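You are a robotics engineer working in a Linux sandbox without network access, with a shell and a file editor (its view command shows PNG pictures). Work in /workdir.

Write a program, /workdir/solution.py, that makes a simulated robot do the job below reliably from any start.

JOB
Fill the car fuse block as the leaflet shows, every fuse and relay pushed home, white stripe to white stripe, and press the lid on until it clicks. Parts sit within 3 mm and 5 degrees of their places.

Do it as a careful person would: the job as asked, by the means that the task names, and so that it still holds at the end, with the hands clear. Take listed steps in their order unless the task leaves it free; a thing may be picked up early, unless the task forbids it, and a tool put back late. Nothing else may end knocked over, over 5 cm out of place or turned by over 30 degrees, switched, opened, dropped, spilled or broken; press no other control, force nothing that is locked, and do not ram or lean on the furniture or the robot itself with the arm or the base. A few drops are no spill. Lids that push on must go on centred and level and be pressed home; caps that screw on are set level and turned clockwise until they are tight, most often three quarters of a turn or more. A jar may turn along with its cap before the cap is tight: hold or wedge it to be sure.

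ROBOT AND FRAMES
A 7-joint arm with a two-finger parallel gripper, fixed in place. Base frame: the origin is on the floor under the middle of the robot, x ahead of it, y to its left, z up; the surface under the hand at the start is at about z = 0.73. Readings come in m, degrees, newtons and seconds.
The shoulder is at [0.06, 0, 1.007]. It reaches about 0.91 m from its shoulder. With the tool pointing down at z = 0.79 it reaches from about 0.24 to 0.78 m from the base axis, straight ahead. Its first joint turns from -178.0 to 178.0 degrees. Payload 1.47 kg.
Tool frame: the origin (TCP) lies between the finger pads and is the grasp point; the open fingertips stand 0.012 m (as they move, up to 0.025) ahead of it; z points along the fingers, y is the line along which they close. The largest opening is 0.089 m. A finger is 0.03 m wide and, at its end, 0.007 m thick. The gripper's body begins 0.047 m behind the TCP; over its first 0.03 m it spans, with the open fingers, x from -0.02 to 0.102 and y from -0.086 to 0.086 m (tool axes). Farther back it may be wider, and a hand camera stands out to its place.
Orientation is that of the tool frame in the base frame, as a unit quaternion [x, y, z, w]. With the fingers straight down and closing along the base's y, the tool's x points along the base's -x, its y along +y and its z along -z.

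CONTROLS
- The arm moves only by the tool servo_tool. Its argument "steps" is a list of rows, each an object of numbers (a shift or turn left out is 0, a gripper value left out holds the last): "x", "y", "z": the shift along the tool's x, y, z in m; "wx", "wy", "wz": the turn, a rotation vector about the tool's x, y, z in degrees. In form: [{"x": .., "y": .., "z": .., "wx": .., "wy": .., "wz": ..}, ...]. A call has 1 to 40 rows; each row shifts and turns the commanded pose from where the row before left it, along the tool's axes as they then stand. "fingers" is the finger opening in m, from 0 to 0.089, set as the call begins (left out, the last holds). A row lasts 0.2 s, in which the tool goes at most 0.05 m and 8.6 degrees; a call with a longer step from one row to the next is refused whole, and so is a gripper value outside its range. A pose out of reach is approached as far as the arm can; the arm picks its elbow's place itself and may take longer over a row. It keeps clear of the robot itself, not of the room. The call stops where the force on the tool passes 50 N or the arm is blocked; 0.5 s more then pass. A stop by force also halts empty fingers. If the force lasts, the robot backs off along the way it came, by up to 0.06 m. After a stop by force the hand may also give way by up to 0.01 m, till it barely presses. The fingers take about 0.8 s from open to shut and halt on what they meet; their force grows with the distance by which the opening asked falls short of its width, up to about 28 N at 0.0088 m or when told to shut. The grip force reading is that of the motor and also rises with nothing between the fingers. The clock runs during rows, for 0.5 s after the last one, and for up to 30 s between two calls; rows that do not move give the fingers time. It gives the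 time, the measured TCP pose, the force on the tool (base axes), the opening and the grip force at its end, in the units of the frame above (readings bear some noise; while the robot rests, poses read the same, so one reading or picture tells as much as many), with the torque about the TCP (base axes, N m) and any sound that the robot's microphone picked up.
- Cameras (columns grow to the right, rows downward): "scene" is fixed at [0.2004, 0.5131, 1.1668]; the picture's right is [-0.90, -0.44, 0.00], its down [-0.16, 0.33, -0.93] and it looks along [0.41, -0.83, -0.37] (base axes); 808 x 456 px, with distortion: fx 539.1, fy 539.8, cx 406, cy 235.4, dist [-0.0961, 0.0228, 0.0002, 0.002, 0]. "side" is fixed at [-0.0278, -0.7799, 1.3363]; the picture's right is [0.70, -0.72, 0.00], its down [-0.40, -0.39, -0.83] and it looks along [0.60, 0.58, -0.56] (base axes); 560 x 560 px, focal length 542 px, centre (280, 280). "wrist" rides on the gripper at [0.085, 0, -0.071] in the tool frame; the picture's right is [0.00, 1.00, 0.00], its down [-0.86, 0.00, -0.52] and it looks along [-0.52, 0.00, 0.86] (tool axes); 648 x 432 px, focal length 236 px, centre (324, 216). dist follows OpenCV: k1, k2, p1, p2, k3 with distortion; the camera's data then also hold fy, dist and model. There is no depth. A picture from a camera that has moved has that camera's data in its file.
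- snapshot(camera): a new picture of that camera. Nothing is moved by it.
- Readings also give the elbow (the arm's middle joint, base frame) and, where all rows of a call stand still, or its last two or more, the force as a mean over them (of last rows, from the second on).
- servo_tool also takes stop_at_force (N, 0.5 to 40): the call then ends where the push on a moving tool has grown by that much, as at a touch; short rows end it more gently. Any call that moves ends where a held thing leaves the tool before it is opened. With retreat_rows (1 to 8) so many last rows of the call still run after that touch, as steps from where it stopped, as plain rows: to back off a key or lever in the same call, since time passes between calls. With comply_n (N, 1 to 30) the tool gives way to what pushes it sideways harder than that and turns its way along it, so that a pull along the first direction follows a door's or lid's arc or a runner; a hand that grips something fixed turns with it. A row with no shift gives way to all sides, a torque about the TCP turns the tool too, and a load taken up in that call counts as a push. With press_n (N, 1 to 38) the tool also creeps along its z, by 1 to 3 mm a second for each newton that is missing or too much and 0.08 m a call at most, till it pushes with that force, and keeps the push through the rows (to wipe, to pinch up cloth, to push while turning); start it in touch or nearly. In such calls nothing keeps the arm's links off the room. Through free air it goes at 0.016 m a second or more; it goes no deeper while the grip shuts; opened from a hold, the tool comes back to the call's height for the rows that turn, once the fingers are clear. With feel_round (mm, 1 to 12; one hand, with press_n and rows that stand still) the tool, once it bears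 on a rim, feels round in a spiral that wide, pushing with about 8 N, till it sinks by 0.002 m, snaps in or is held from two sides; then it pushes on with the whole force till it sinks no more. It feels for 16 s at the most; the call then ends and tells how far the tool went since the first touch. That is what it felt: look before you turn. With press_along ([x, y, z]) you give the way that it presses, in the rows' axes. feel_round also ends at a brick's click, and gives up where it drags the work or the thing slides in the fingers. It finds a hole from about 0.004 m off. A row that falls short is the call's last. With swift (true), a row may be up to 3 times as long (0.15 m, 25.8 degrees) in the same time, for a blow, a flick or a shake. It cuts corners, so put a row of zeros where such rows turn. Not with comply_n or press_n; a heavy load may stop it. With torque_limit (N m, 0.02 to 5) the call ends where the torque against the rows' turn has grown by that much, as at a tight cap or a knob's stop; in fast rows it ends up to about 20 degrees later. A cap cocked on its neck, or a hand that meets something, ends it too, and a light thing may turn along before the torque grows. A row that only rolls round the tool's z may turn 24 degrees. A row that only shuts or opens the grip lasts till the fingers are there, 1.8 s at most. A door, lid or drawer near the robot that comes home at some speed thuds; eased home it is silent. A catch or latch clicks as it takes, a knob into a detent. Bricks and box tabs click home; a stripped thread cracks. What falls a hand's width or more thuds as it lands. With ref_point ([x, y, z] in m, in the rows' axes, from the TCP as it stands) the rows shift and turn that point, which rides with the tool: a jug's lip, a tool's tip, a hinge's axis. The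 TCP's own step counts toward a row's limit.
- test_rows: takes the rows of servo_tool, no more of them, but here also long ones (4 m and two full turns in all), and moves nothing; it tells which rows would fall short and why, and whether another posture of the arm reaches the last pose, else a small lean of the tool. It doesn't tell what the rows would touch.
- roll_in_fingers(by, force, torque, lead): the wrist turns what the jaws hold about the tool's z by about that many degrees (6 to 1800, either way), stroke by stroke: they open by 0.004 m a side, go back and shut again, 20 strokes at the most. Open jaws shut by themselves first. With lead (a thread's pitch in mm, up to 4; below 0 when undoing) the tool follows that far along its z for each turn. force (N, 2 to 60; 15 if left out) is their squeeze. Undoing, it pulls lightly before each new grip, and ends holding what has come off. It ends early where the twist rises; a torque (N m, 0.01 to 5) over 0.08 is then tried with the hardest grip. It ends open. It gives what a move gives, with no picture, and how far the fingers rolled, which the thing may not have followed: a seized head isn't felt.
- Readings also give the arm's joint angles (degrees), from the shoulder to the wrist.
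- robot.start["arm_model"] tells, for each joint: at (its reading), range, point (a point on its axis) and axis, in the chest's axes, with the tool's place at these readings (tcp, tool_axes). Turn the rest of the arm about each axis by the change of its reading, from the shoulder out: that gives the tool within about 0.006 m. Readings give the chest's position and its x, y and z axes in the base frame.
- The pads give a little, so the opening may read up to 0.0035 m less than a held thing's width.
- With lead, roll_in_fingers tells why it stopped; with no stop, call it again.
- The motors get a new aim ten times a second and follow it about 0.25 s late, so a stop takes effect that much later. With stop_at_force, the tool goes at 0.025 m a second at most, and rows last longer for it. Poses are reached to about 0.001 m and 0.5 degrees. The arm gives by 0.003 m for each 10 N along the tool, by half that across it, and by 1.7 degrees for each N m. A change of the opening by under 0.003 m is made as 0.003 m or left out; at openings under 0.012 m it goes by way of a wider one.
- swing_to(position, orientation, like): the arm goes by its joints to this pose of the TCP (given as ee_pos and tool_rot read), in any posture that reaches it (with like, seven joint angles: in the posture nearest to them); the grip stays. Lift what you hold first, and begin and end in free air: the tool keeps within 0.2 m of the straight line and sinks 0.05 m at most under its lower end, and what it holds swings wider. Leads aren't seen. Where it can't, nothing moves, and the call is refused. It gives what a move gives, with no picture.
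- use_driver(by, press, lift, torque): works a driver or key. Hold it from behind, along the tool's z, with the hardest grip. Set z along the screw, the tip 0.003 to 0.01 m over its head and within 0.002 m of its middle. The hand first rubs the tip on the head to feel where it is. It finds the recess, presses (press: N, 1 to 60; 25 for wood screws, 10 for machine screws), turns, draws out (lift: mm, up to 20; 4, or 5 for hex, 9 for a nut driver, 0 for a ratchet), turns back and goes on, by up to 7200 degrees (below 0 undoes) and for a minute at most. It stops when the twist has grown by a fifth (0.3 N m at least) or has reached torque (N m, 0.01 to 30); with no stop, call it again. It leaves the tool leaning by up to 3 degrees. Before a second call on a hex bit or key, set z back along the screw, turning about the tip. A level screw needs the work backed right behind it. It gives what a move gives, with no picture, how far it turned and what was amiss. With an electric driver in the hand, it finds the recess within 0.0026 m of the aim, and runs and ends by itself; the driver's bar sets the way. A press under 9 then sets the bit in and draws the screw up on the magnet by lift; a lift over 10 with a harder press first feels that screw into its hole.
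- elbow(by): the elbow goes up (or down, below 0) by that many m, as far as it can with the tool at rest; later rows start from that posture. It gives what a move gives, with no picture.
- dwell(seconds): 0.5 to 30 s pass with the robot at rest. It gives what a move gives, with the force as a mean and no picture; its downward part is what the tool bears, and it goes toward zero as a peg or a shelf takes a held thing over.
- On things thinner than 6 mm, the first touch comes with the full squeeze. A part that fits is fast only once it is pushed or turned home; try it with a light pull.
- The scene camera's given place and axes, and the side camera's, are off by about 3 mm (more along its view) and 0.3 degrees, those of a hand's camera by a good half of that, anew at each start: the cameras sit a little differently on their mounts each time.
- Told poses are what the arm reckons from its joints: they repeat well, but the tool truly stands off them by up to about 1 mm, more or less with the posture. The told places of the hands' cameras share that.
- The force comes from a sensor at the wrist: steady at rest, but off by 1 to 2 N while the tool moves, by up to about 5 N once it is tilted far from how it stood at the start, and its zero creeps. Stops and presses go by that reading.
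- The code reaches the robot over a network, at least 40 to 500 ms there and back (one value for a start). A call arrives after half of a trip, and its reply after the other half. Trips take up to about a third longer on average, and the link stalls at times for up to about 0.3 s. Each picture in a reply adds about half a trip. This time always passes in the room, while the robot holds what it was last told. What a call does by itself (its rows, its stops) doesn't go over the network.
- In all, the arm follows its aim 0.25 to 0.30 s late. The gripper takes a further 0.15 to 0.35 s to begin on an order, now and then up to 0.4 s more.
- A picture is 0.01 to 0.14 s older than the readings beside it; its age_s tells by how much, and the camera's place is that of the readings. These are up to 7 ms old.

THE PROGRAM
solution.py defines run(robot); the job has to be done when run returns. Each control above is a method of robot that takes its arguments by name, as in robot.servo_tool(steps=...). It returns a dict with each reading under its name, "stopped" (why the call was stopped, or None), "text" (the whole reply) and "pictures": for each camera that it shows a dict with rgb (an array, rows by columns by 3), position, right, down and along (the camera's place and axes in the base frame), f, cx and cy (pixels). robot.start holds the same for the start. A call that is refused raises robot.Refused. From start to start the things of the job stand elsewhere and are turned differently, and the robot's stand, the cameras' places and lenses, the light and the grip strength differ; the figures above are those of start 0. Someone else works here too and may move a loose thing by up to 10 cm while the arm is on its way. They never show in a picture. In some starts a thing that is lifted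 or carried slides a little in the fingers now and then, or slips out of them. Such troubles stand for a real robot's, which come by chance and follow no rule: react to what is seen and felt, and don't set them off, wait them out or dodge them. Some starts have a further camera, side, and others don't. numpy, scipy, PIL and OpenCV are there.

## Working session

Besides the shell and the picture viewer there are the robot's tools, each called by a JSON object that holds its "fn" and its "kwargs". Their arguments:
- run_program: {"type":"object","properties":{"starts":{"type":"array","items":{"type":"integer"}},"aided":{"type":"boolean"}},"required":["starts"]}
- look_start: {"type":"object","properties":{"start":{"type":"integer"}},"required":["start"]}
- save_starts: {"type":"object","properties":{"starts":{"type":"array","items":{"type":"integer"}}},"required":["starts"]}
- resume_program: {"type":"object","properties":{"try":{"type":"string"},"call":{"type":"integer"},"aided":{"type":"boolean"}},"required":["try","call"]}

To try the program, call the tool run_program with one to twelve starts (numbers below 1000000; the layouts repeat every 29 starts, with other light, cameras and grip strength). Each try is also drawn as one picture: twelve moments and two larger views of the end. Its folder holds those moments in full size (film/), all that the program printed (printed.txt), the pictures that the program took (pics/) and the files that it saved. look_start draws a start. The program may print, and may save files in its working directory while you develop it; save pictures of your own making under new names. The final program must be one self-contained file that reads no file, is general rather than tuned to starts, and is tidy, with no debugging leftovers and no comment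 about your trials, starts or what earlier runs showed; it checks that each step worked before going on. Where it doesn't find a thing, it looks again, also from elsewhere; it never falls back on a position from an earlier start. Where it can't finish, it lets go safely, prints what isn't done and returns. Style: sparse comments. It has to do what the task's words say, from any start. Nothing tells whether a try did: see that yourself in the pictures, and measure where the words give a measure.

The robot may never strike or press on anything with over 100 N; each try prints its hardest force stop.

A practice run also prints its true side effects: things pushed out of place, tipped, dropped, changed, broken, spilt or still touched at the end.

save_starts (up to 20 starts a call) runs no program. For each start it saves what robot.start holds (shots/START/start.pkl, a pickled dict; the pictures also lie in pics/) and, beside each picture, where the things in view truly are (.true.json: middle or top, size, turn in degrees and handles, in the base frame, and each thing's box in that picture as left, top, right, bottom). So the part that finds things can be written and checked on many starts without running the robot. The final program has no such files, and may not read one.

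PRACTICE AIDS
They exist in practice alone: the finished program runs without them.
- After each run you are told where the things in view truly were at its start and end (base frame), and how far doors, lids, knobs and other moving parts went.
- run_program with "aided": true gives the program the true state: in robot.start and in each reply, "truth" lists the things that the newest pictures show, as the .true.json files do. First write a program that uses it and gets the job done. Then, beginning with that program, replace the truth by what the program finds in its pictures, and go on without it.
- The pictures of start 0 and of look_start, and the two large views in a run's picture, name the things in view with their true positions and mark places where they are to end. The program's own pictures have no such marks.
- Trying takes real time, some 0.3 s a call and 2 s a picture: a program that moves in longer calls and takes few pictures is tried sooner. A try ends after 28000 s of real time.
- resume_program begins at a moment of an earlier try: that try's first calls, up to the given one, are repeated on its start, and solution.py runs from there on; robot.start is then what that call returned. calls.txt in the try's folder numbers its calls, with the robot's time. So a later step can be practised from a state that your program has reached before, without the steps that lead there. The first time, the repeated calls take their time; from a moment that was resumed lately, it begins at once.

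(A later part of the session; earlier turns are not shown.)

```bash
cd /workdir && cat src/g_arm.py src/h_bench.py
```

```text
# ---------------------------------------------------------------- moving

TABLE_HEIGHT, TRAVEL_HEIGHT, CARRY_HEIGHT = 0.73, 0.095, 0.045
GIVE = 0.0006
BOW = (15, 30, 15, 30, 30, 40, 15)


class Snag(Exception):
    """A step did not go as planned."""


def rows_of(way):
    steps = [inv(a) @ b for a, b in zip(way, way[1:])]
    return [dict(zip(("x", "y", "z", "wx", "wy", "wz"), np.r_[t[:3, 3], np.degrees(rotvec(t[:3, :3]))].tolist()))
            for t in steps]


class Arm:
    """Moves the robot and keeps track of the pose it was last told to take."""

    def __init__(self, robot):
        self.robot, self.state, self.kin = robot, robot.start, Kinematics(robot.start)
        self.aim = self.tool
        self.ground = self.things = self.load = self.lost = None
        self.heard, self.dice = False, np.random.default_rng(0)

    @property
    def tool(self):
        return pose(self.state["ee_pos"], Rotation.from_quat(self.state["tool_rot"]).as_matrix())

    @property
    def joints(self):
        return np.array(self.state["joint angles"], float)

    @property
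    def width(self):
        return self.state["grip_width"]

    @property
    def force(self):
        return np.array(self.state.get("mean force", self.state["wrist_force"]), float)

    def note(self, state):
        self.state = state
        if sounds := re.findall("snap|click|pop", str(state.get("heard"))):
            self.heard = sounds[-1] != "pop"
        if self.load and (self.width < 0.004 or "left the tool" in str(state["stopped"])):
            self.aim, self.lost, self.load = self.tool, self.load.moved(self.tool @ self.load.pose), None
            raise Snag("the part slipped out")

    def move(self, *legs, still=0, **options):
        """Goes straight through (pose, length of a row) legs; tells whether it got to the end."""
        way = [self.aim]
        for target, step in legs:
            distance, angle = gap(way[-1], target)
            way += list(between(way[-1], target, int(max(distance / step, angle / 8.4)) + 1))
        way += way[-1:] * still
        for i in range(0, len(way) - 1, 40):
            self.note(self.robot.servo_tool(steps=rows_of(way[i:i + 41]), **options))
            if self.state["stopped"]:
                path = np.concatenate([between(a, b, 30) for a, b in zip(way, way[1:])])
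                self.aim = path[np.linalg.norm((path - self.tool)[:, :3, 3], axis=1).argmin()]
                if "measured" in self.state["stopped"] or not alike(self.aim, self.tool, 0.005, 3):
                    self.aim = self.tool
                return False
        self.aim = way[-1]
        return True

    def shift(self, by, step=0.02, **options):
        return self.move((shifted(self.aim, by), step), **options)

    def fingers(self, width):
        self.move(still=1, fingers=float(min(width, 0.089)))

    def bear(self, most, floor):
        """Presses down, giving way sideways, until a click, this force or this height; gives how far the hand sank."""
        top, zero = self.tool[2, 3], self.force
        down = 0.4 * unit((self.kin.shoulder - self.aim[:3, 3]) * [1, 1, 0]) - Z
        for _ in range(14):
            push = self.force - zero
            if self.heard or push[2] > most - 1 or self.tool[2, 3] < floor:
                break
            if not self.shift(GIVE * (np.clip(most - push[2], 3, 7) * down + push * [1, 1, 0]), 0.003):
                break
        self.move((self.tool, 0.008))
        return top - self.tool[2, 3]

    def bodies(self, tool):
        """The hand and its load at a pose."""
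        hand = Thing(Shape([(b, OTHER) for b in [*finger_boxes(self.width, FINGER), *HAND]], []), tool)
        return [hand, self.load.moved(tool @ self.load.pose)] if self.load else [hand]

    def outline(self):
        return np.vstack([apply(body.pose, body.shape.corners) for body in self.bodies(np.eye(4))])

    def raised(self, tool, height=TRAVEL_HEIGHT):
        """The pose over this one where the hand and its load are at least so high over the table."""
        return shifted(tool, max(0.0, height - min(map(self.ground.over, self.bodies(tool)))) * Z)

    def above(self, tool):
        """The pose over this one that clears everything. A load stays low, so as not to bounce far if it slips."""
        for height in np.arange(CARRY_HEIGHT, TRAVEL_HEIGHT, 0.01) if self.load else ():
            over = self.raised(tool, height)
            if clearance(*solids(self.bodies(over)), self.things(), 0.025).min() > 0.02:
                return over
        return self.raised(tool)

    def route(self, target, long_way):
        """Poses round the base to a target, low over the table and clear of tall things."""
        (a, b), radii = self.kin.polar(np.array([self.aim[:3, 3], target[:3, 3]]))
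        first, last = rot(Z, -a) @ self.aim[:3, :3], rot(Z, -b) @ target[:3, :3]
        axis = unit(np.cross(first[:, 2], last[:, 2]))
        lean = turn_between(axis, first[:, 2], last[:, 2])
        roll = turn_between(last[:, 2], rot(axis, lean) @ first[:, 0], last[:, 0])
        roll -= long_way * np.copysign(360, roll)
        s = np.linspace(0, 1, 61)
        turns = rot(Z, a + s * (b - a)) @ rot(axis, s * lean) @ first @ rot(Z, s * roll)
        tools = pose(self.kin.place(*np.linspace((a, radii[0], self.aim[2, 3]), (b, radii[1], target[2, 3]), 61).T), turns)
        steps = np.max([gap(*pair) for pair in zip(tools, tools[1:])], 0)
        way = []
        for tool in tools[::int(np.clip(1 / np.max(steps / (0.035, 8) + 1e-9), 2, 60))][1:]:
            crowding = max(0, 0.02 - self.ground.room(apply(tool, self.outline())).min())
            way.append(self.above(shifted(tool, crowding * unit((self.kin.shoulder - tool[:3, 3]) * [1, 1, 0]))))
        way = np.array(way + [target])
        way[:-1, 2, 3] = ndimage.maximum_filter1d(way[:, 2, 3], 3)[:-1]
        return way

    def travel(self, target):
        """Goes to the pose over a target, in a posture from which the arm can come down to it."""
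        hover, options = self.above(target), {} if self.load else {"fingers": WIDE}
        for long_way in (False, True):
            way = self.route(hover, long_way)
            if "short" not in self.robot.test_rows(steps=rows_of([self.aim, *way, target]))["text"]:
                if not self.move(*((tool, 0.045) for tool in way), still=2, **options):
                    break
                strain = self.kin.strain(self.joints[None]) - self.kin.postures(hover[None])[1]
                if alike(hover, self.tool, 0.002, 2) and (self.load or strain < 0.17):
                    return
                break
        self.move((self.raised(self.aim), 0.025))
        self.swing(self.raised(hover))
        self.move(still=2, **options)

    def safe(self, way):
        """Whether joint moves through these postures keep the hand high, near its ends and off tall things."""
        postures = np.concatenate([np.linspace(a, b, 25) for a, b in zip(way, way[1:])])
        tools = self.kin.forward(postures)
        path, points = tools[:, :3, 3], apply_all(tools, self.outline())
        bearing = self.kin.polar(path)[0]
        rooms = [points[..., 2].min(1) - TABLE_HEIGHT - TRAVEL_HEIGHT + 0.01, self.kin.polar(points)[1].min(1) - 0.2,
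                 (30 - np.abs(bearing - bearing.clip(*sorted(bearing[[0, -1]])))) / 100, self.kin.leeway(postures)[1] - 0.115]
        if self.ground:
            rooms.append(self.ground.room(points).min(1))
        return all(room.min() >= min(0, room[0] - 0.005, room[-1] - 0.005) for room in rooms)

    def detour(self, now, goal, narrowest):
        """A safe way through the joints to a goal, sought among ever wider bows."""
        for spread in np.linspace(narrowest, 1, 1500) ** 0.5:
            stops = now + np.sort(self.dice.random((2, 1)), 0) * (goal - now)
            stops += spread * (self.dice.normal(0, BOW) + self.dice.normal(0, BOW, (2, 7)) / 2)
            way = [now, *stops.clip(self.kin.low + 4, self.kin.high - 4), goal] if spread else [now, goal]
            if self.safe(way):
                return way
        raise Snag("the arm finds no way")

    def stages(self, a, b):
        """Postures from a to b, so close that the tool goes nearly straight between them."""
        path = self.kin.forward(np.linspace(a, b, 9))[:, :3, 3]
        straight = np.abs(path - np.linspace(path[0], path[-1], 9)).max() < 0.1
        if straight and path[[0, -1], 2].min() - path[:, 2].min() < 0.03 and not (self.load and np.abs(b - a).max() > 30):
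            return [b]
        return self.stages(a, (a + b) / 2) + self.stages((a + b) / 2, b)

    def swing(self, target):
        (goal,), (cost,) = self.kin.postures(target[None], self.joints)
        for narrowest in (0, 0, 0.1, 0.2, 0.4, 0.6, 0.8) if np.isfinite(cost) else ():
            way = self.detour(self.joints, goal, narrowest)
            steps = [q for a, b in zip(way, way[1:]) for q in self.stages(a, b)]
            with contextlib.suppress(self.robot.Refused):
                if all(self.swing_joints(self.kin.forward(q), q) for q in steps[:-1]):
                    return self.swing_joints(target, goal)
        raise Snag("a pose is out of reach")

    def swing_joints(self, target, posture):
        """Swings to a pose; tells whether the arm took the posture that was meant."""
        self.note(self.robot.swing_to(position=target[:3, 3].tolist(), like=posture.tolist(),
                                      orientation=Rotation.from_matrix(target[:3, :3]).as_quat().tolist()))
        self.aim = target
        if gap(target, self.tool)[0] > 0.006:
            self.aim = self.tool
            raise Snag("the arm was held up")
        return np.abs(self.joints - posture).max() < 10


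# ---------------------------------------------------------------- keeping track of the table

LEAFLET = [(RELAY_ROW, (GREY, BLACK, BLACK, PURPLE)),
           (FUSE_ROWS[0], (GREEN, RED, YELLOW, ORANGE)),
           (FUSE_ROWS[1], (YELLOW, ORANGE, BLUE, GREEN))]
SURE = {FUSE_BLOCK: 0.25, BOARD: 0.25, LID: 0.16}
STILL_THERE = {FUSE_BLOCK: 0.42, BOARD: 0.47, LID: 0.14}


class Bench:
    """What is where on the table, as the wrist camera last showed it."""

    def __init__(self, arm):
        self.arm, self.kin, arm.things = arm, arm.kin, self.things
        self.large, self.loose, self.seated, self.doubts = {}, [], {}, []
        self.z, self.eye, self.looks, self.closed = TABLE_HEIGHT, None, 0, False

    def socket(self, row, column):
        return self.large[FUSE_BLOCK].pose @ pose(np.array([COLUMNS[column], LEAFLET[row][0], BLOCK_TOP]) * MM)

    def things(self, *but):
        for place, part in self.seated.items():
            part.pose = self.socket(*place)
        return [t for t in [*self.large.values(), *self.seated.values(), *self.loose] if t not in but]

    def missing(self):
        wanted = Counter(colour for _, colours in LEAFLET for colour in colours)
        return list((wanted - Counter(t.colour for t in self.things())).elements())

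    def due(self):
        """The empty sockets of the row that is next on the leaflet."""
        empty = [place for place in np.ndindex(len(LEAFLET), len(COLUMNS)) if place not in self.seated]
        return [place for place in empty if place[0] == empty[0][0]]

    def seats(self, part):
        """Where a part or the lid may go now."""
        if part.shape is LID:
            return [] if self.due() else [shifted(self.large[FUSE_BLOCK].pose, LEDGE * MM * Z)]
        return [self.socket(row, column) for row, column in self.due() if LEAFLET[row][1][column] == part.colour]

    def add(self, part):
        if part.shape is LID:
            self.large[LID] = part
        else:
            self.loose.append(part)

    def remove(self, part):
        if part.shape is LID:
            del self.large[LID]
        else:
            self.loose.remove(part)

    def mislay(self, part):
        """Notes a part that has come down somewhere under this pose."""
        self.doubts.append(part.middle)
        if part.shape is LID:
            self.add(part.moved(pose(np.r_[part.middle[:2], self.z], rot(Z, turn_between(Z, X, part.pose[:3, 0])))))

    def mark_seated(self, part, seat):
        if part.shape is LID:
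            part.pose, self.closed = seat, True
        else:
            self.remove(part)
            self.seated[min(self.due(), key=lambda place: gap(self.socket(*place), seat)[0])] = part

    def picture(self):
        return self.arm.robot.snapshot(camera="wrist")["pictures"]["wrist"]

    def look(self):
        view, load = self.eye.develop(self.picture(), self.arm.width), self.arm.load
        return view.behind([load.moved(self.tool_of(view) @ load.pose)] if load else [])

    def tool_of(self, view):
        return view.camera @ inv(self.eye.mount)

    def face(self, point, side, offset, height, lean):
        """Brings the camera over a point, offset to one side of it as far as the arm reaches."""
        bearing, radius = self.kin.polar(point)
        outward, turn = rot(Z, bearing) @ X, rot(Z, bearing + side + 180) @ DOWN @ rot(Y, lean)
        camera = np.r_[point[:2], self.z + height] + offset * rot(Z, side) @ outward
        backs = np.arange(0, 0.3, 0.02) * (1 if radius > 0.45 else -1)
        tools = pose(camera - backs[:, None] * outward, rot(np.cross(outward, Z), backs * 150) @ turn)
        tools = tools @ pose(-MOUNT[:3, 3])
        good = self.kin.postures(tools)[1] < 0.4
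        if self.arm.ground:
            good &= self.arm.ground.room(apply_all(tools, self.arm.outline())).min(1) > 0
        for name, other in self.arm.robot.start["pictures"].items():
            if name != "wrist":
                good &= np.linalg.norm(tools[:, :2, 3] - other["position"][:2], axis=1) > 0.22
        with contextlib.suppress(Snag):
            if good.any():
                (self.arm.travel if self.arm.ground else self.arm.swing)(tools[good][0])
                return True
        return False

    def look_round(self, point, sides=None, offset=0.09, height=0.18):
        self.looks += 1
        if sides is None:
            sides = np.array([-115, 0, 115]) + (0, 30, -30)[self.looks % 3]
        sides = sorted(sides, reverse=bool(self.arm.joints[6] < 0))
        return [self.look() for side in sides if self.face(point, side, offset, height, 10)]

    def overview(self, bearing):
        return [self.picture()] if self.face(self.kin.place(bearing, 0.53, 0), 0, 0, 0.42, 31) else []

    def survey(self):
        """Finds the block, the board, the lid, the bare table and the parts."""
        scene = self.arm.robot.start["pictures"]["scene"]
        at, along = np.array(scene["position"]), np.array(scene["along"])
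        bearing = self.kin.polar(at + along * (self.z - at[2]) / along[2])[0]
        pictures = [p for turn in (-25, 0, 25) for p in self.overview(bearing + turn)]
        self.eye = Eye(pictures or [self.picture()])
        for turn in (0, -55, 55, -85, 85, -115, 115):
            pictures += self.overview(bearing + turn) if turn else []
            views = [self.eye.develop(p, WIDE) for p in pictures]
            for shape in SURE.keys() - self.large.keys():
                thing, score = find_large(views, shape, self.kin.place(bearing + turn, 0.6, 0), 0.6, self.z)
                if score > SURE[shape]:
                    self.large[shape] = thing
            if len(self.large) == len(SURE):
                break
        else:
            raise Snag("the block, the board and the lid were not all found")
        lid, block, board = (self.large[shape] for shape in (LID, FUSE_BLOCK, BOARD))
        views += self.locate(lid) + self.locate(block)
        self.arm.ground = Ground(self.kin, views, self.things(), self.z)
        ring = self.look_round(board.middle, range(-150, 151, 60), 0.13, 0.19)
        board.pose = fit(ring, BOARD.edges, board.pose[None], (5, 3, 2, 1.5, 1.5), LEVEL)[0][0]
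        self.z = board.pose[2, 3]
        self.arm.ground = Ground(self.kin, views + ring, self.things(), self.z)
        self.loose = find_parts(ring, self.missing(), self.things(), board.middle, 0.25, self.arm.ground)

    def locate(self, thing):
        """Finds the block, board or lid anew round where it was."""
        others = self.things(thing)
        for height in (0.25, 0.36):
            if views := self.look_round(thing.middle, (-50, 50), -0.03, height):
                found, score = find_large(views, thing.shape, thing.middle, height - 0.1, self.z)
                found = found if score > 0.8 * SURE[thing.shape] else None
                if thing.shape is LID and not (found and apart(found, others) > -0.008):
                    ring = self.look_round(thing.middle, None, 0.12, 0.24)
                    found = find_perched_lid(ring or views, others, thing.middle, self.z)
                if found:
                    thing.pose = found.pose
                    return views
        raise Snag("the block, board or lid is not to be seen")

    def recount(self, point, radius=0.06):
        """Finds the parts round a point anew, and any that are missing nearby."""
        self.doubts = [p for p in self.doubts if np.linalg.norm((p - point)[:2]) > 0.8 * radius]
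        if views := self.look_round(point):
            self.track(views)
            before = [part for part in self.loose if np.linalg.norm((part.middle - point)[:2]) < radius]
            self.loose = [part for part in self.loose if part not in before]
            for part in find_parts(views, self.missing(), self.things(), point, 0.17, self.arm.ground):
                part.trusted = any(np.linalg.norm(part.middle - t.middle) < 0.002 for t in before)
                self.loose.append(part)
                if np.linalg.norm((part.middle - point)[:2]) > radius:
                    self.doubts.append(part.middle)

    def search(self, colour):
        """Seeks a missing part: where pictures from high up show its colour, then all over the table."""
        middle = (self.large[FUSE_BLOCK].middle + self.large[BOARD].middle) / 2
        views = [self.eye.develop(picture, self.arm.width).behind(self.things())
                 for turn in (-40, -13, 13, 40) for picture in self.overview(self.kin.polar(middle)[0] + turn)]
        grid = lattice(middle, 0.6, 0.005, self.z + np.array([0.005, 0.015, 0.03, 0.045]))
        in_reach = (self.arm.ground.room(grid) > 0) & (np.abs(self.kin.polar(grid)[1] - 0.61) < 0.28)
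        votes = vote(views, colour, grid, 1) * in_reach
        votes = ndimage.gaussian_filter(votes.max(0), 1.5)
        votes -= ndimage.gaussian_filter(votes, 6)
        bare = self.arm.ground.bare
        hints = grid[0].reshape(-1, 3)[np.argsort(-votes, None)[:min(200, (votes > 0.15).sum())]]
        sweep = bare[np.argsort(np.linalg.norm(bare - middle, axis=1))]
        for points, spacing, most in ((hints, 0.08, 4), ([self.large[BOARD].middle, *sweep], 0.2, 10)):
            seen = []
            for point in points:
                if colour in self.missing() and len(seen) < most and all(np.linalg.norm(point - p) > spacing for p in seen):
                    seen.append(point)
                    self.recount(point)

    def track(self, views):
        """Follows the block, the board and the lid in new pictures; tells whether they are where they were."""
        unmoved = True
        for thing in list(self.large.values()):
            clear = [view.behind(self.things(thing)) for view in views
                     if np.linalg.norm(ray := view.camera[:3, 3] - thing.middle) < min(0.3, 2 * ray[2])]
            if not clear or seen_part(clear, thing.shape, thing.pose[None])[0] < (0.25 if thing.shape is LID else 0.14):
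                continue
            before, riders = thing.pose, [part for part in self.loose if self.arm.ground.over(part) > 0.006
                                          and apart(part, [thing]) < 0.004]
            guesses = before[None] if thing.shape is LID else before @ SHUFFLES
            poses, score = fit(clear, thing.shape.edges, guesses, (4, 3, 2, 1.5, 1.5), FLAT)
            score[np.linalg.norm((poses - before)[:, :3, 3], axis=1) > 0.0035] *= 0.8
            blur = 0.013 * min(np.linalg.norm(view.camera[:3, 3] - thing.middle) for view in clear)
            if score.max() < STILL_THERE[thing.shape]:
                if not thing.trusted:
                    self.locate(thing)
                    thing.trusted, unmoved = alike(before, thing.pose, 0.004, 2), False
            elif not alike(before, poses[score.argmax()], blur, 2):
                thing.pose = poses[score.argmax()]
            for part in riders:
                part.pose = thing.pose @ inv(before) @ part.pose
            if gap(before, thing.pose)[0] > 0.01:
                self.doubts += [part.middle for part in self.loose if apart(part, [thing, thing.moved(before)]) < 0.01]
        return unmoved

    def went_along(self, thing, step):
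        """Whether a new picture shows a thing moved by this step rather than where it was."""
        view = self.look().behind(self.things(thing))
        guesses = np.concatenate([thing.pose @ SHUFFLES, step @ thing.pose @ SHUFFLES])
        return fit([view], thing.shape.edges, guesses, (5, 3, 2, 1.5), SHIFT)[1].argmax() >= len(SHUFFLES)

    def sight(self, view, part):
        """A part's pose, trimmed to a new picture; None if it is not there."""
        cuts = close_ups([view], part.middle, part.colour, self.things(part))
        if not cuts or compare(cuts, part)[2] < 250:
            return part.pose
        trimmed = part.moved(fit(cuts, part.shape.edges, part.pose[None], (3, 2, 1.5, 1.5), FLAT, hold=1)[0][0])
        near = alike(part.pose, trimmed.pose, 0.003, 7)
        return trimmed.pose if near and edge_score(cuts, trimmed) + 0.3 * compare(cuts, trimmed)[1] > 0.55 else None

    def audit(self, view, point):
        """Notes the parts that a picture misses; tells whether all is as expected round a point."""
        unmoved = self.track([view])
        for part in self.loose:
            if not part.trusted and self.sight(view, part) is None:
                near = np.linalg.norm(part.middle - point) < 0.05
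                if near or compare(close_ups([view], part.middle, part.colour, self.things(part)), part)[1] < 0.3:
                    self.doubts.append(part.middle)
                    unmoved &= not near
        return unmoved
```

```bash
cd /workdir && cat exp/dev.py; cat tmp/G tmp/S tmp/L; cat tmp/sub.py
```

```text
# DEV ONLY
import pickle,sys,time,os
np.set_printoptions(precision=1,suppress=True,linewidth=200)
LOG=open('log.txt','w'); PICS=[]; TRUTH=[]
def log(*a): print(*a,file=LOG,flush=True)
def tilt(t): return np.degrees(np.arccos(np.clip(t[2,2],-1,1)))
def yaw(t): return np.degrees(np.arctan2(t[1,0],t[0,0]))
def bboxc(th):
    c=th.shape.corners; return apply(th.pose,(c.min(0)+c.max(0))/2)
def name(t): return {FUSE_BLOCK:'block',BOARD:'board',LID:'lid'}.get(t.shape) or NAMES[t.colour]
Thing.__repr__=lambda t:f"<{name(t)} {bboxc(t)*1000} t{tilt(t.pose):.0f} y{yaw(t.pose):.0f}>"
LIMIT=[4000,22]; SNAGS=[]
class Halt(BaseException): pass
class Spy:
    def __init__(s,r): s.r=r; s.start=r.start; s.Refused=r.Refused; s.w=.0888
    def __getattr__(s,n):
        def call(**k):
            f=sys._getframe(1); st=[]
            while f and len(st)<4:
                if f.f_code.co_name not in('move','swing_joints','picture','<listcomp>','shift','traced'): st.append(f.f_code.co_name)
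                f=f.f_back
            st='<'.join(st[:2])
            try: r=getattr(s.r,n)(**k)
            except s.r.Refused as e: log('   REFUSED',n,st,e); raise
            if n=='snapshot':
                p=dict(r['pictures'][k['camera']]); p['rgb']=None; p['w']=s.w; p['truth']=r.get('truth'); PICS.append(p); log('   pic',len(PICS),st); TRUTH[:]=r.get('truth') or []
            elif n=='test_rows':
                if 'short' in r['text']: log('   test',len(k['steps']),re.sub(r'\(1 is at the shoulder\)|would fall short: [^(]*','',r['text'])[:80])
            else:
                if r['time_s']>LIMIT[0] or len(SNAGS)>LIMIT[1]: raise Halt()
                s.w=r['grip_width']; o={a:(round(b,4) if isinstance(b,float) else b) for a,b in k.items() if a not in('steps','position','orientation','like','press_along')}
                log('  ',r['time_s'],st,o or '',np.array(r['ee_pos'])*1000,'F',np.array(r.get('mean force',r['wrist_force'])),'w %.1f'%(s.w*1000),(r['stopped'] or '')[:60],np.array(r['joint angles']).astype(int) if st.startswith(('swing','travel')) else '',*[l for l in r['text'].split('\n') if l.startswith(('heard','the tool went'))])
            return r
        return call
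def truth(word,near=None):
    return [(t['name'],t['centre'],t['yaw'],t['tilt'],t['foot_top_z']) for t in TRUTH if word in t['name'] and (near is None or np.linalg.norm(np.array(t['centre'])[:2]-near[:2])<.06)]
def lean(T): return int(round(np.degrees(np.arccos(np.clip(-T[2,2],-1,1)))*(1 if T[2,0]>-.01 else -1)))
def d6(T): return f"{T[:3,3]*1000}{np.degrees(rotvec(T[:3,:3]))}"
def mv(m): return f'push {m.part}' if m.kind=='push' else f"{m.kind} {m.cost:.2f} {m.part} lean {lean(m.part.pose@m.grip['hold'])},{lean(m.target@m.grip['hold'])} w{m.grip['width']*1000:.0f} g{m.grip['cost']:.2f} -> {m.target[:3,3]*1000}" if m.part else 'NO MOVE'
def hook(cls,n,pre=None,post=None):
    f=getattr(cls,n)
    def traced(*a,**k):
        x=pre(*a) if pre else None
        r=f(*a,**k)
        if post: post(r,x,*a)
        return r
    setattr(cls,n,traced)
def _snag(s,m): Exception.__init__(s,m); m.startswith('no move br') or log('SNAG',m) or SNAGS.append(m)
Snag.__init__=_snag
hook(Job,'perform',lambda s,m,*a:log('MOVE',mv(m)))
hook(Planner,'place',None,lambda r,x,*a:log('REPLACE',mv(r)))
hook(Job,'lower',None,lambda r,x,*a:log('   short %.1f'%(r*1000)))
def _g(r,x,s):
    if s.arm.load: log(' held',s.arm.load.moved(s.tool_of(r)@s.arm.load.pose),truth(name(s.arm.load),s.arm.aim[:3,3]))
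hook(Bench,'look',None,_g)
hook(Bench,'recount',lambda s,*a:list(s.loose),lambda r,x,s,*a:log('RECOUNT',a[0]*1000,'old',[t for t in x if t not in s.loose],'new',[t for t in s.loose if t not in x],'missing',[NAMES[c] for c in s.missing()]))
hook(Bench,'locate',lambda s,t:t.pose,lambda r,x,s,t:log('LOCATE',t,d6(inv(x)@t.pose)))
hook(Bench,'survey',None,lambda r,x,s:log('SURVEY',s.z,s.things(),s.missing()))
hook(Bench,'sight',None,lambda r,x,s,v,p:r is None and log(' unsighted',p,'pic',len(PICS)))
hook(Bench,'track',lambda s,v:{t:t.pose for t in s.large.values()},lambda r,x,s,v:[log(' tracked',t,d6(inv(p)@t.pose)) for t,p in x.items() if gap(p,t.pose)[0]>.0018])
_run=run
def run(robot):
    try: _run(Spy(robot)); print(dict(Counter(SNAGS)))
    except Halt: print('HALTED',dict(Counter(SNAGS)))
    finally: pickle.dump(PICS,open('pics.pkl','wb'))
#!/bin/bash
# G run [pattern] [width]
grep -nE "${2:-MOVE|SNAG|REPLACE}" /workdir/runs/$1/log.txt | sed "s/  */ /g; s/stopped in row 2: it sank and bears again, or is held from t the tool went since the first touch/SANK/; s/'press_n'/p/; s/'feel_round'/fr/; s/'stop_at_force'/sf/; s/: the force on the tool.*much a\?//; s/ cube relay//; s/ maxi fuse//; s/\[ /[/g" | cut -c1-${3:-130}
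#!/bin/bash
# S runprefix : per-run summary
cd /workdir/runs; for d in $1*; do echo "$d: moves $(grep -o '^MOVE [a-z]*' $d/log.txt | cut -c6- | sort | uniq -c | tr -s ' \n' ' ') feel $(grep -c feel_round $d/log.txt) swings $(grep -c 'swing<travel' $d/log.txt) recounts $(grep -c ^RECOUNT $d/log.txt) locates $(grep -c ^LOCATE $d/log.txt)"; grep -n "SNAG\|passed its limit" $d/log.txt | sed 's/  */ /g; s/SNAG //' | cut -c1-${2:-70} | tr '\n' ';'; echo; done
#!/bin/bash
# L run from to [width]
sed -n "$2,$3p" /workdir/runs/$1/log.txt | sed -e "s/'stop_at_force'/sf/; s/: the force on the tool.*much a\?//; s/  */ /g; s/ cube relay//; s/ maxi fuse//; s/'fingers'/f/" | cut -c1-${4:-200}
def sub(p,*pairs):
    p='/workdir/'+p; s=open(p).read()
    for a,b in zip(pairs[::2],pairs[1::2]):
        assert s.count(a)==1,(p,a,s.count(a)); s=s.replace(a,b)
    open(p,'w').write(s)
def cut(p,a,b,new):
    p='/workdir/'+p; s=open(p).read(); assert s.count(a)==1,(a,s.count(a)); i=s.index(a); j=s.index(b,i+1) if b else len(s)
    open(p,'w').write(s[:i]+new+s[j:])
```

```bash
cd /workdir && cat src/e_find.py | sed -n 1,222p
```

```text
# ---------------------------------------------------------------- finding things

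def lattice(centre, radius, step, heights):
    """Points (heights, y, x, 3) on a level grid."""
    side = np.arange(-round(radius / step), round(radius / step) + 1) * step
    z, y, x = np.meshgrid(heights, centre[1] + side, centre[0] + side, indexing="ij")
    return np.stack([x, y, z], -1)


SHUFFLES = pose(lattice((0, 0), 0.012, 0.006, [0]).reshape(-1, 3))


def vote(views, colour, points, doubt):
    """How well the pictures that see each point agree on a colour there."""
    total, count = 0, doubt
    for view in views:
        seen = view.sees(points)
        total = total + seen * sample(view.seeking(colour).share, view.project(points)[0])
        count = count + seen
    return np.float32(total / count)


def seen_part(views, shape, poses):
    points = apply_all(poses, shape.edges[::3, :3])
    return np.max([view.sees(points) for view in views], 0).mean(-1)


def find_large(views, shape, centre, radius, table):
    """The best level pose of the block, board or lid, and how well its edges agree."""
    step, half = 0.005, 30
    plan = np.full((2 * half + 1,) * 2, TABLE)
    cells = lattice((0, 0), half * step, step, [0])[0, ..., :2]
    heights = {}
    for b, material in sorted(shape.pieces, key=lambda piece: piece[0][1, 2]):
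        if material not in (OTHER, WHITE):
            plan[((cells >= b[0, :2]) & (cells <= b[1, :2])).all(-1)], heights[material] = material, b[1, 2]
    near = ndimage.binary_dilation(plan != TABLE, iterations=6)
    stamp = np.float32(np.dstack([(plan == m) / (plan == m).sum() - 0.7 * (near & (plan != m)) / (near & (plan != m)).sum()
                                  for m in heights]))
    grid = lattice(centre, radius + half * step, step, [table])[0]
    maps = np.dstack([vote(views, m, grid + z * Z, 0.1) for m, z in heights.items()])
    yaws = np.arange(0, 360, 6)
    stamps = (cv2.warpAffine(stamp, cv2.getRotationMatrix2D((half, half), -float(yaw), 1), plan.shape) for yaw in yaws)
    match = np.array([cv2.matchTemplate(maps, each, cv2.TM_CCORR) for each in stamps])
    peaks = np.argwhere(match == ndimage.maximum_filter(match, 7, mode="wrap"))
    peaks = peaks[np.argsort(-match[tuple(peaks.T)])[:6]]
    poses = np.array([pose(grid[i + half, j + half], rot(Z, yaws[k])) @ pose([x, y, 0])
                      for k, i, j in peaks for x, y in itertools.product((-0.008, 0, 0.008), repeat=2)])
    poses, score = fit(views, shape.edges[::2], poses, (7, 5, 4, 3, 2), FLAT)
    score *= np.sqrt(seen_part(views, shape, poses) * np.repeat(match[tuple(peaks.T)] / (match.max() + 1e-9), 9).clip(0))
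    best, score = fit(views, shape.edges, poses[[score.argmax()]], (3, 2, 1.5, 1.5), FLAT)
    return Thing(shape, best[0]), score[0] * seen_part(views, shape, best)[0]


CUBE_TURNS = Rotation.create_group("O").as_matrix().round()
ALIKE = {FUSE: [np.eye(3), rot(X, 180), rot(Y, 90), rot(Y, -90)], RELAY: CUBE_TURNS}
JOGS = pose(r=[rot(unit(axis), 14) for axis in itertools.product((0, -1, 1), repeat=3)])
SPREAD = {FUSE: [rot(Z, a) @ rot(X, b) @ rot(Y, c) for b, step in ((90, 360), (55, 60), (25, 45))
                 for a in range(0, 360, step) for c in range(0, 180, 30)]
          + [rot(Z, a) @ rot(Y, c) for a in range(0, 180, 30) for c in range(0, 180, 45)],
          RELAY: [rot(Z, a) @ rot(X, b) for b, end in ((0, 90), (30, 360)) for a in range(0, end, 15 + b)]}


def shape_of(colour):
    return RELAY if colour <= PURPLE else FUSE


def close_ups(views, point, colour, others):
    near = [t for t in others if np.linalg.norm(t.middle - point) < (0.25 if t.colour == OTHER else 0.11)]
    return [cut.behind(near).seeking(colour) for view in views if (cut := view.around(point, 0.034))]


def compare(cuts, part):
    """How much better the pictures are explained with the part, how much of it has its colour, and its pixels."""
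    gain, agree, area = 0, 0, 1
    for cut in cuts:
        drawn = cut.behind([part])
        own = drawn.depth < cut.depth
        cell, label, before = cut.cell[own], drawn.label[own], cut.label[own]
        gain += (EVIDENCE[label, cell] - EVIDENCE[before, cell]).sum()
        agree += (EVIDENCE[part.colour, cell[label == part.colour]] > -1.3).sum()
        area += (label == part.colour).sum()
    return gain, agree / area, area


def edge_score(views, thing):
    """The share of a thing's visible edges that the pictures show where they should be."""
    found = [match_edges(view.behind([thing]), thing.shape.edges, thing.pose[None], 1.5)[3:] for view in views]
    offset, strength = map(np.concatenate, zip(*found))
    return strength @ np.exp(-offset ** 2 / 2) / (len(offset) + 5)


def credit(cuts, part):
    gain, agree, area = compare(cuts, part)
    return edge_score(cuts, part) * min(1, agree / 0.7) * np.clip(gain / area / 0.7, 0, 1) * min(1, area / 300)


def striped(views, part):
    """A relay's pose, turned to the side of its top on which the pictures show the stripe."""
    if part.shape is not RELAY:
        return part.pose
    poses = part.pose @ pose(r=rot(Z, (0, 90, 180, 270)))
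    lines = np.array([[(x, y, 25) for x in range(-8, 9, 2)] for y in (9, 10.5, 12, 3, 5)]) * MM
    points = apply_all(poses, lines.reshape(-1, 3)).reshape(4, *lines.shape)
    score = np.array([0.01, 0, 0, 0])
    for view in views:
        facing = unit(view.camera[:3, 3] - points.mean((0, 1, 2))) @ part.pose[:3, 2]
        if facing > 0.15 and view.sees(points).mean() > 0.9:
            light = np.median(np.log(sample(view.rgb, view.project(points)[0])[..., 1] + 10), -1)
            score += (facing - 0.1) * (np.median(light[:, :3], 1) - light[:, 3:].mean(1))
    return poses[score.argmax()]


def plausible(part, others, ground):
    """Whether a part rests on something, with its body inside nothing and its blades no deeper than a slot."""
    (body, blades), over = clearance(*solids([part]), others), ground.over(part)
    return min(body, blades, over) < 0.005 and min(body, over) > -0.004 and (blades > -0.005 or over > 0.005)


def fit_part(cuts, point, colour, others, ground):
    """The best pose of a fuse or relay near a point, in any attitude."""
    shape = shape_of(colour)
    about = pose(shape.middle)
    outline = shape.edges[shape.edges[:, 15] == OUTLINE]
    poses, score = fit(cuts, outline, pose(point, SPREAD[shape]) @ inv(about), (9, 7, 5, 4, 3, 2, 2))
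    best = max(poses[np.argsort(-score)[:8]], key=lambda t: compare(cuts, Thing(shape, t, colour))[0])
    for changes in (pose(r=ALIKE[shape]), JOGS):
        poses, score = fit(cuts, shape.edges, best @ about @ changes @ inv(about), (4, 3, 2, 2, 1.5, 1.5))
        gain = np.array([compare(cuts, Thing(shape, t, colour))[0] for t in poses])
        score += [0.3 * plausible(Thing(shape, t), others, ground) for t in poses]
        best = poses[np.argmax(gain / np.abs(gain).max().clip(1) + score)]
    return Thing(shape, striped(cuts, Thing(shape, best)), colour)


def true_colour(cuts, part):
    rivals = [Thing(part.shape, part.pose, colour) for colour in NAMES if shape_of(colour) is part.shape]
    return max(rivals, key=lambda rival: compare(cuts, rival)[0]).colour


def laid_flat(part, z):
    """The part as it would lie on the table, on the board's floor and on its rails; a fuse's cap props it up."""
    up = np.abs(part.pose[2, :3]).argmax()
    normal = part.pose[:3, up] * np.sign(part.pose[2, up])
    axis = unit(np.cross(normal, Z))
    turn, height = rot(axis, turn_between(axis, normal, Z)) @ part.pose[:3, :3], np.ptp(part.shape.body[:, up]) / 2
    if part.shape is FUSE and up == 1:
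        turn, height = rot(np.cross(turn[:, 2], Z), 2.5) @ turn, 0.004
    return [part.moved(pose(np.r_[part.middle[:2], z + level * MM + height], turn) @ pose(-part.shape.middle))
            for level in (0, BOARD_FLOOR, BOARD_TOP)]


def find_parts(views, wanted, known, centre, radius, ground):
    """Seeks parts of the wanted colours among what the known things leave unexplained."""
    grid = lattice(centre, radius, 0.005, ground.z + np.arange(0.003, 0.08, 0.005))
    drawn = [view.behind(known) for view in views]
    seen = np.array([view.sees(grid) for view in drawn])
    pixels = [np.float32(view.project(grid)[0]) for view in drawn]
    found, open_air = [], ground.room(grid) > 0
    for colour in sorted(set(wanted), reverse=True):
        shares = (view.behind(found).seeking(colour).share for view in drawn)
        votes = sum(sample(share, uv) * each for share, uv, each in zip(shares, pixels, seen)) / (seen.sum(0) + 1)
        votes = ndimage.gaussian_filter(votes, 0.8 if shape_of(colour) is FUSE else 1.4, mode="nearest")
        votes = (votes - ndimage.grey_opening(votes, (1, 13, 13))) * open_air
        for _ in range(wanted.count(colour) + 2):
            point = grid[np.unravel_index(votes.argmax(), votes.shape)]
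            if votes.max() < 0.25 or sum(part.colour == colour for part in found) == wanted.count(colour):
                break
            votes[np.linalg.norm(grid - point, axis=-1) < 0.02] = 0
            if cuts := close_ups(views, point, colour, known + found):
                part = fit_part(cuts, point, colour, known + found, ground)
                if (credit(cuts, part) > 0.4 and true_colour(cuts, part) == colour
                        and plausible(part, known + found, ground)):
                    found.append(next((t for t in laid_flat(part, ground.z) if alike(t.pose, part.pose, 0.002, 5)), part))
    return found


def find_perched_lid(views, known, centre, z):
    """The lid where it rests on other things, found by its handle; or None."""
    drawn, about = [view.behind(known).seeking(HANDLE) for view in views], pose(LID.middle)
    grid = lattice(centre, 0.14, 0.005, z + np.arange(0.04, 0.135, 0.005))
    votes = ndimage.gaussian_filter(vote(drawn, HANDLE, grid, 1), 1)
    turns = [rot(Z, a) @ rot(X, b) @ rot(Y, c) for a in range(0, 180, 20) for b in (-30, 0, 30) for c in (-20, 0, 20)]
    jogs = about @ pose(r=[rot(X, a) @ rot(Y, b) for a in range(-12, 13, 6) for b in (-4, 0, 4)]) @ inv(about)
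    handle = np.array(box_edges(LID.body, 4, OUTLINE))
    for _ in range(8):
        point = grid[np.unravel_index(votes.argmax(), votes.shape)]
        votes[np.linalg.norm(grid - point, axis=-1) < 0.03] = 0
        poses, score = fit(drawn, handle, pose(point, turns) @ inv(about), (9, 7, 5, 4, 3, 2, 2))
        poses, score = fit(views, LID.edges, poses[np.argmax(score * (poses[:, 2, 2] > 0.6))] @ jogs, (6, 4, 3, 2, 1.5))
        if score.max() > 0.25:
            poses, score = fit(views, LID.edges, poses[score.argmax()] @ SHUFFLES, (6, 4, 3, 2, 1.5))
        if score.max() > 0.38:
            return Thing(LID, poses[score.argmax()])
    return None


class Ground:
    """Where the table is bare, and how far out it stays clear of tall things such as the leaflet."""

    def __init__(self, kin, views, known, z):
        self.kin, self.z = kin, z
        radii = np.arange(0.25, 1.15, 0.01)
        grid = kin.place(np.arange(-180, 181)[:, None], radii, z)
        views = [view.behind(known) for view in views]
        seen = np.any([view.sees(grid) for view in views], 0)
        wood = ndimage.binary_opening(sum(view.sees(grid) * sample(
            np.float32(EVIDENCE[TABLE][view.cell] > -1) - 0.4, view.project(grid)[0]) for view in views) > 0)
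        points = grid.reshape(-1, 3)
        taken = clearance(pose(points), 0 * points, known, 0.03).reshape(seen.shape) < 0.03
        foreign = ndimage.binary_opening(~wood & ~taken, np.ones((7, 9))) & seen & (np.cumsum(wood, 1) > 12)
        foreign = ndimage.binary_opening(foreign, np.ones((4, 3)))
        self.horizon = ndimage.minimum_filter1d(np.where(foreign, radii, 9).min(1), 3)
        self.bare = grid[ndimage.binary_erosion(ndimage.binary_closing(wood, iterations=3), iterations=6)]

    def room(self, points):
        bearing, radius = self.kin.polar(points)
        return np.maximum(self.horizon[np.rint(bearing + 180).astype(int)] - radius, points[..., 2] - self.z - 0.29)

    def over(self, thing):
        return apply(thing.pose, thing.shape.corners)[:, 2].min() - self.z
```

```bash
cd /workdir && ls runs | tail -30; tmp/G 036_start23 "MOVE|tracked|LOCATE|SNAG" 150 | head -80
```

```text
032_start18
032_start5
033_start12
033_start14
033_start2
033_start5
034_start4
035_start4
036_start19
036_start21
036_start22
036_start23
036_start24
036_start25
036_start26
036_start27
037_start21
038_start21
039_start21
040_start27
041_start21
042_start27
043_start21
044_start27
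045_start21
046_start27
047_start20
047_start24
047_start25
047_start6
12:LOCATE <lid [649.8 620.1 758. ] t0 y96> [0.6 -0.6 0. ][0. 0. -0.9]
17:LOCATE <block [396.9 534.6 750. ] t0 y74> [1. 0.1 0. ][0. 0. 0.]
31:MOVE stand 1.21 <grey [176.1 475.5 745.4] t68 y41> lean 48,-20 w28 g0.11 -> [501.1 344.6 741.6]
48:MOVE seat 0.10 <grey [501.1 344.6 748.4] t0 y128> lean 0,0 w28 g0.06 -> [344.1 484.2 770. ]
75:MOVE stand 1.30 <purple [19.5 700.1 743.6] t90 y36> lean -30,60 w28 g0.13 -> [-70.7 565. 741.6]
89:MOVE seat 0.12 <purple [-70.7 565. 748.4] t0 y103> lean 0,0 w28 g0.06 -> [378.8 605.4 770. ]
128:MOVE stand 1.41 <black [24.5 558.8 743.6] t90 y-66> lean -30,60 w28 g0.13 -> [501.1 344.6 741.6]
142:MOVE seat 0.10 <black [501.1 344.6 748.4] t0 y38> lean 0,0 w28 g0.06 -> [355.6 524.6 770. ]
168:MOVE rest 2.84 <black [33.6 455.4 747.8] t180 y99> lean 60,-30 w28 g0.12 -> [-29.8 565.3 743.6]
188:MOVE stand 1.25 <black [-28.7 558.6 743.6] t90 y-129> lean 60,-30 w28 g0.13 -> [-27.8 553. 741.6]
202:MOVE seat 0.11 <black [-27.8 553. 748.4] t0 y-111> lean 0,0 w28 g0.06 -> [367.2 565. 770. ]
240:MOVE seat 0.58 <orange [115.3 634.9 751.2] t46 y-89> lean -46,0 w29 g0.47 -> [418.2 594.1 770. ]
279:MOVE rest 2.92 <green [265.9 698.6 733.3] t87 y120> lean -13,-10 w29 g0.28 -> [-29.5 563.6 734. ]
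294:MOVE slot 1.71 <green [-28.8 559.1 734. ] t90 y9> lean 60,-30 w29 g0.37 -> [147.6 522.8 753.6]
318:MOVE seat 0.11 <green [147.6 522.8 758.2] t0 y-0> lean 0,0 w9 g0.06 -> [383.5 472.9 770. ]
356:MOVE rest 3.17 <yellow [101.9 743.3 733.3] t87 y8> lean -7,-10 w29 g0.29 -> [-29.5 563.6 734. ]
376:MOVE slot 1.71 <yellow [-28.8 559.1 734. ] t90 y9> lean 60,-30 w29 g0.37 -> [147.6 522.8 753.6]
397:MOVE seat 0.11 <yellow [147.6 522.8 758.2] t0 y-0> lean 0,0 w9 g0.06 -> [406.6 553.7 770. ]
424:MOVE drag 3.76 <red [210.7 658.9 742.3] t87 y88> lean 0,0 w0 g0.00 -> [236.1 659. 742.1]
439:MOVE rest 3.40 <red [242.8 660.1 740.5] t113 y85> lean 3,-20 w29 g0.57 -> [-29.5 563.6 734. ]
462:MOVE slot 1.71 <red [-28.8 559.1 734. ] t90 y9> lean 60,-30 w29 g0.37 -> [147.6 522.8 753.6]
486:MOVE seat 0.11 <red [147.6 522.8 758.2] t0 y-0> lean 0,0 w9 g0.06 -> [395. 513.3 770. ]
523:MOVE drag 3.65 <yellow [85.1 474.7 733.3] t87 y102> lean 0,0 w0 g0.00 -> [84.5 459.2 733.1]
538:MOVE slot 1.83 <yellow [87.1 460.1 733.3] t87 y91> lean 57,-30 w29 g0.37 -> [147.6 522.8 753.6]
549: tracked <board [153.6 605. 741.6] t0 y0> [1.8 -1.8 0. ][0. 0. 0.3]
563:MOVE seat 0.11 <yellow [149.9 521. 758.2] t0 y0> lean 0,0 w9 g0.06 -> [415.3 463.8 770. ]
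590:MOVE drag 3.72 <orange [255. 633. 733.3] t87 y6> lean 0,0 w0 g0.00 -> [267.5 645.1 733.1]
605:MOVE slot 2.66 <orange [269.4 647.7 733.3] t87 y3> lean -17,70 w29 g0.53 -> [209.7 577.2 753.6]
625:MOVE seat 0.11 <orange [209.7 577.2 758.2] t0 y-180> lean 0,0 w9 g0.06 -> [426.9 504.2 770. ]
651:MOVE drag 4.29 <blue [178.3 658.4 742.3] t87 y-84> lean 0,0 w0 g0.00 -> [167.8 658.8 742.1]
666:MOVE rest 3.45 <blue [167.9 659.9 742.3] t87 y-88> lean 3,0 w34 g0.50 -> [-29.5 563.6 734. ]
682:MOVE slot 1.71 <blue [-28.8 559.1 734. ] t90 y9> lean 60,-30 w29 g0.37 -> [149.9 521. 753.6]
705:MOVE seat 0.11 <blue [149.9 521. 758.2] t0 y0> lean 0,0 w9 g0.06 -> [438.4 544.6 770. ]
732:MOVE drag 4.46 <green [144.6 725.8 738. ] t92 y102> lean -10,-10 w0 g0.17 -> [125.1 724.9 738.2]
737:SNAG the fingertips missed the part
746:MOVE drag 4.32 <green [143.8 729.2 733.3] t88 y101> lean 20,20 w0 g0.33 -> [121.6 745.9 733.1]
761:MOVE drag 4.39 <green [136.7 730.6 733.3] t87 y90> lean -20,-20 w0 g0.33 -> [114.4 748.2 733.1]
784:LOCATE <board [158. 563. 741.6] t0 y8> [4.2 -42. -0. ][0. 0. 7.7]
785: tracked <board [158. 563. 741.6] t0 y8> [4.2 -42. -0. ][0. 0. 7.7]
794:MOVE rest 3.85 <green [132.1 733.6 733.3] t87 y83> lean -6,6 w29 g0.79 -> [-21. 575. 734.]
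809:MOVE slot 1.81 <green [-20.4 570.5 734. ] t90 y8> lean 60,-30 w29 g0.37 -> [165.5 479.2 753.6]
838:MOVE seat 0.21 <green [165.5 479.2 758.2] t0 y8> lean 0,0 w9 g0.06 -> [450. 584.9 770. ]
870:LOCATE <lid [650.1 620.1 757.6] t0 y96> [0.1 -0.3 -0.4][0. 0. 0.1]
871:MOVE rest 1.74 <lid [650.1 620.1 757.6] t0 y96> lean 60,60 w50 g0.17 -> [579.4 299.9 729.6]
894:LOCATE <lid [578.6 299. 757.6] t0 y-60> [-0.3 1.2 0. ][0. 0. 179.9]
895:MOVE seat 0.13 <lid [578.6 299. 757.6] t0 y-60> lean 0,0 w12 g0.05 -> [396.9 534.6 763. ]
```

```bash
cd /workdir && tmp/L 036_start23 732 795 170
```

```text
MOVE drag 4.46 <green [144.6 725.8 738. ] t92 y102> lean -10,-10 w0 g0.17 -> [125.1 724.9 738.2]
 1174.5 travel<approach {f: 0.0889} [159.1 738.7 852.9] F [ 0.2 0.1 -0. ] w 88.7 [ 82 58 0 49 0 62 -124]
 pic 102 look<approach
 1180.4 lower<drag {sf: 3, f: 0.0} [159.8 741.4 763.5] F [0.4 0.5 2.4] w 0.0 
 short -6.0
SNAG the fingertips missed the part
 1182.5 withdraw<recover [160.1 739. 851.3] F [0.5 0.3 0. ] w 0.0 
 1184.4 travel<face {f: 0.0889} [137.4 708.3 852.2] F [ 0.1 -0.2 -0. ] w 88.5 [ 80 58 2 46 7 72 -118]
 pic 103 look<look_round
 1189.2 travel<face {f: 0.0889} [157.4 732.3 840. ] F [ 0.4 0.2 -0. ] w 88.5 [ 95 52 -20 67 21 47 -10]
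 pic 104 look<look_round
 1194.0 travel<face {f: 0.0889} [170.6 703.7 843.3] F [ 0.1 -0.1 -0.1] w 88.5 [101 66 -44 46 31 75 105]
 pic 105 look<look_round
RECOUNT [159.7 744.9 741.6] old [<green [144.5 727.4 738. ] t92 y103>] new [<green [143.8 729.2 733.3] t88 y101>] missing []
MOVE drag 4.32 <green [143.8 729.2 733.3] t88 y101> lean 20,20 w0 g0.33 -> [121.6 745.9 733.1]
 1202.0 travel<approach {f: 0.0889} [161.6 733.8 853.6] F [ 0.2 -0.1 -0.2] w 88.5 [102 52 -31 71 33 44 38]
 pic 106 look<approach
 1207.6 lower<drag {sf: 3, f: 0.0} [161.6 733.7 764.5] F [ 0.4 -0.2 0.5] w 0.0 stopped in row 14 
 short -1.0
 1208.5 drag<perform [161.8 734.1 764.3] F [ 0.6 -0.6 2.3] w 0.0 
 1211.0 drag<perform {sf: 15} [136.1 728.9 763.2] F [-0.8 -0.4 1.8] w 0.0 
 1213.1 withdraw<drag [134.6 723.9 852.9] F [ 0.3 -0.1 0. ] w 0.0 
 1215.4 travel<face {f: 0.0889} [144.9 721.9 851.9] F [ 0.2 -0.1 -0.2] w 88.7 [100 66 -38 42 26 74 77]
 pic 107 look<look_round
 1220.2 travel<face {f: 0.0889} [117. 723.8 842.8] F [ 0.6 0. -0.3] w 88.7 [ 91 49 -11 70 18 47 -40]
 pic 108 look<look_round
 1225.0 travel<face {f: 0.0889} [113.2 692.3 840.9] F [ 0.4 -0.1 -0.1] w 88.7 [ 80 58 7 48 0 75 -145]
 pic 109 look<look_round
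RECOUNT [128.3 737.8 733.6] old [<green [143.7 728.9 733.3] t88 y101>] new [<green [136.7 730.6 733.3] t87 y90>] missing []
MOVE drag 4.39 <green [136.7 730.6 733.3] t87 y90> lean -20,-20 w0 g0.33 -> [114.4 748.2 733.1]
 test 12 (row 9: joint 7 at its end ; short by 0.003 m and 5.0 degrees; another posture o
 1238.4 travel<approach {f: 0.0889} [128.1 722. 848.8] F [ 0.3 0.2 -0.3] w 88.7 [ 99 52 -26 66 27 53 34]
 1243.7 travel<approach {f: 0.0889} [135.8 737.2 850.7] F [ 0.4 -0.1 -0. ] w 88.7 [110 56 -42 70 45 47 122]
 pic 110 look<approach
 1249.5 lower<drag {sf: 3, f: 0.0} [136.1 738.1 765.1] F [0.2 0.1 0.5] w 0.0 stopped in row 16 
 short -1.0
 1250.4 drag<perform [136.1 738.1 765. ] F [ 0.2 -0.9 2.8] w 0.0 
 1252.3 drag<perform {sf: 15} [126.3 744.5 763.9] F [ 0.3 -1.7 2.7] w 0.0 
 1253.4 withdraw<drag [124.3 744.6 770.1] F [0.5 0. 0. ] w 0.0 
 1256.5 travel<face {f: 0.0889} [150.2 692.5 769.1] F [0.5 0.9 1.6] w 88.7 [104 69 -43 53 37 69 112]
 1257.4 travel<face [150.1 692.5 769. ] F [0.6 0.5 2.1] w 88.7 [104 69 -43 53 37 69 112]
 1259.0 swing<travel [126.5 691.6 851. ] F [0.2 0.1 0.3] w 88.5 [ 90 58 -8 47 1 76 145]
 1260.1 travel<face {f: 0.0889} [126.2 691.5 850.3] F [ 0.3 0. -0.2] w 88.5 [ 90 58 -8 47 1 76 145]
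 pic 111 look<look_round
 1264.9 travel<face {f: 0.0889} [127.8 723.4 842.9] F [ 0.4 0. -0. ] w 88.5 [ 78 49 10 70 -17 47 40]
 pic 112 look<look_round
 1269.7 travel<face {f: 0.0889} [100. 726.7 841.5] F [ 0.3 -0. 0. ] w 88.5 [ 70 67 36 41 -24 73 -78]
 pic 113 look<look_round
 1273.0 travel<face {f: 0.0889} [220. 528. 894.5] F [ 0.4 -0.3 0.2] w 88.5 [ 32 21 41 110 -6 48 -55]
 pic 114 look<look_round
 1277.8 travel<face {f: 0.0889} [ 66.4 552.2 894.4] F [ 0.2 -0.2 -0. ] w 88.5 [ 69 18 24 109 -20 51 74]
 pic 115 look<look_round
LOCATE <board [158. 563. 741.6] t0 y8> [ 4.2 -42. -0. ][0. 0. 7.7]
 tracked <board [158. 563. 741.6] t0 y8> [ 4.2 -42. -0. ][0. 0. 7.7]
RECOUNT [119.6 739.3 733.6] old [<green [136.3 730.7 733.3] t87 y89>] new [<green [131.8 733.4 733.3] t88 y84>] missing []
 1281.6 travel<face {f: 0.0889} [158.5 714.7 842.2] F [ 0.2 0.1 -0.1] w 88.5 [ 80 60 12 46 -22 71 94]
 pic 116 look<look_round
 1286.4 travel<face {f: 0.0889} [132.8 731.6 841.3] F [0.3 0.3 0.2] w 88.5 [ 63 59 36 60 -30 57 -18]
 pic 117 look<look_round
 1291.2 travel<face {f: 0.0889} [125.8 684.7 840.5] F [ 0.2 -0. -0. ] w 88.5 [ 60 65 52 51 -41 79 -130]
 pic 118 look<look_round
RECOUNT [142.5 730.6 733.6] old [<green [131.8 733.4 733.3] t88 y84>] new [<green [132.1 733.6 733.3] t87 y83>] missing []
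MOVE rest 3.85 <green [132.1 733.6 733.3] t87 y83> lean -6,6 w29 g0.79 -> [-21. 575. 734.]
 1295.5 travel<approach {f: 0.0889} [136.1 729.7 842.5] F [ 0.2 0.1 -0. ] w 88.5 [ 70 66 39 42 -40 74 -76]
```

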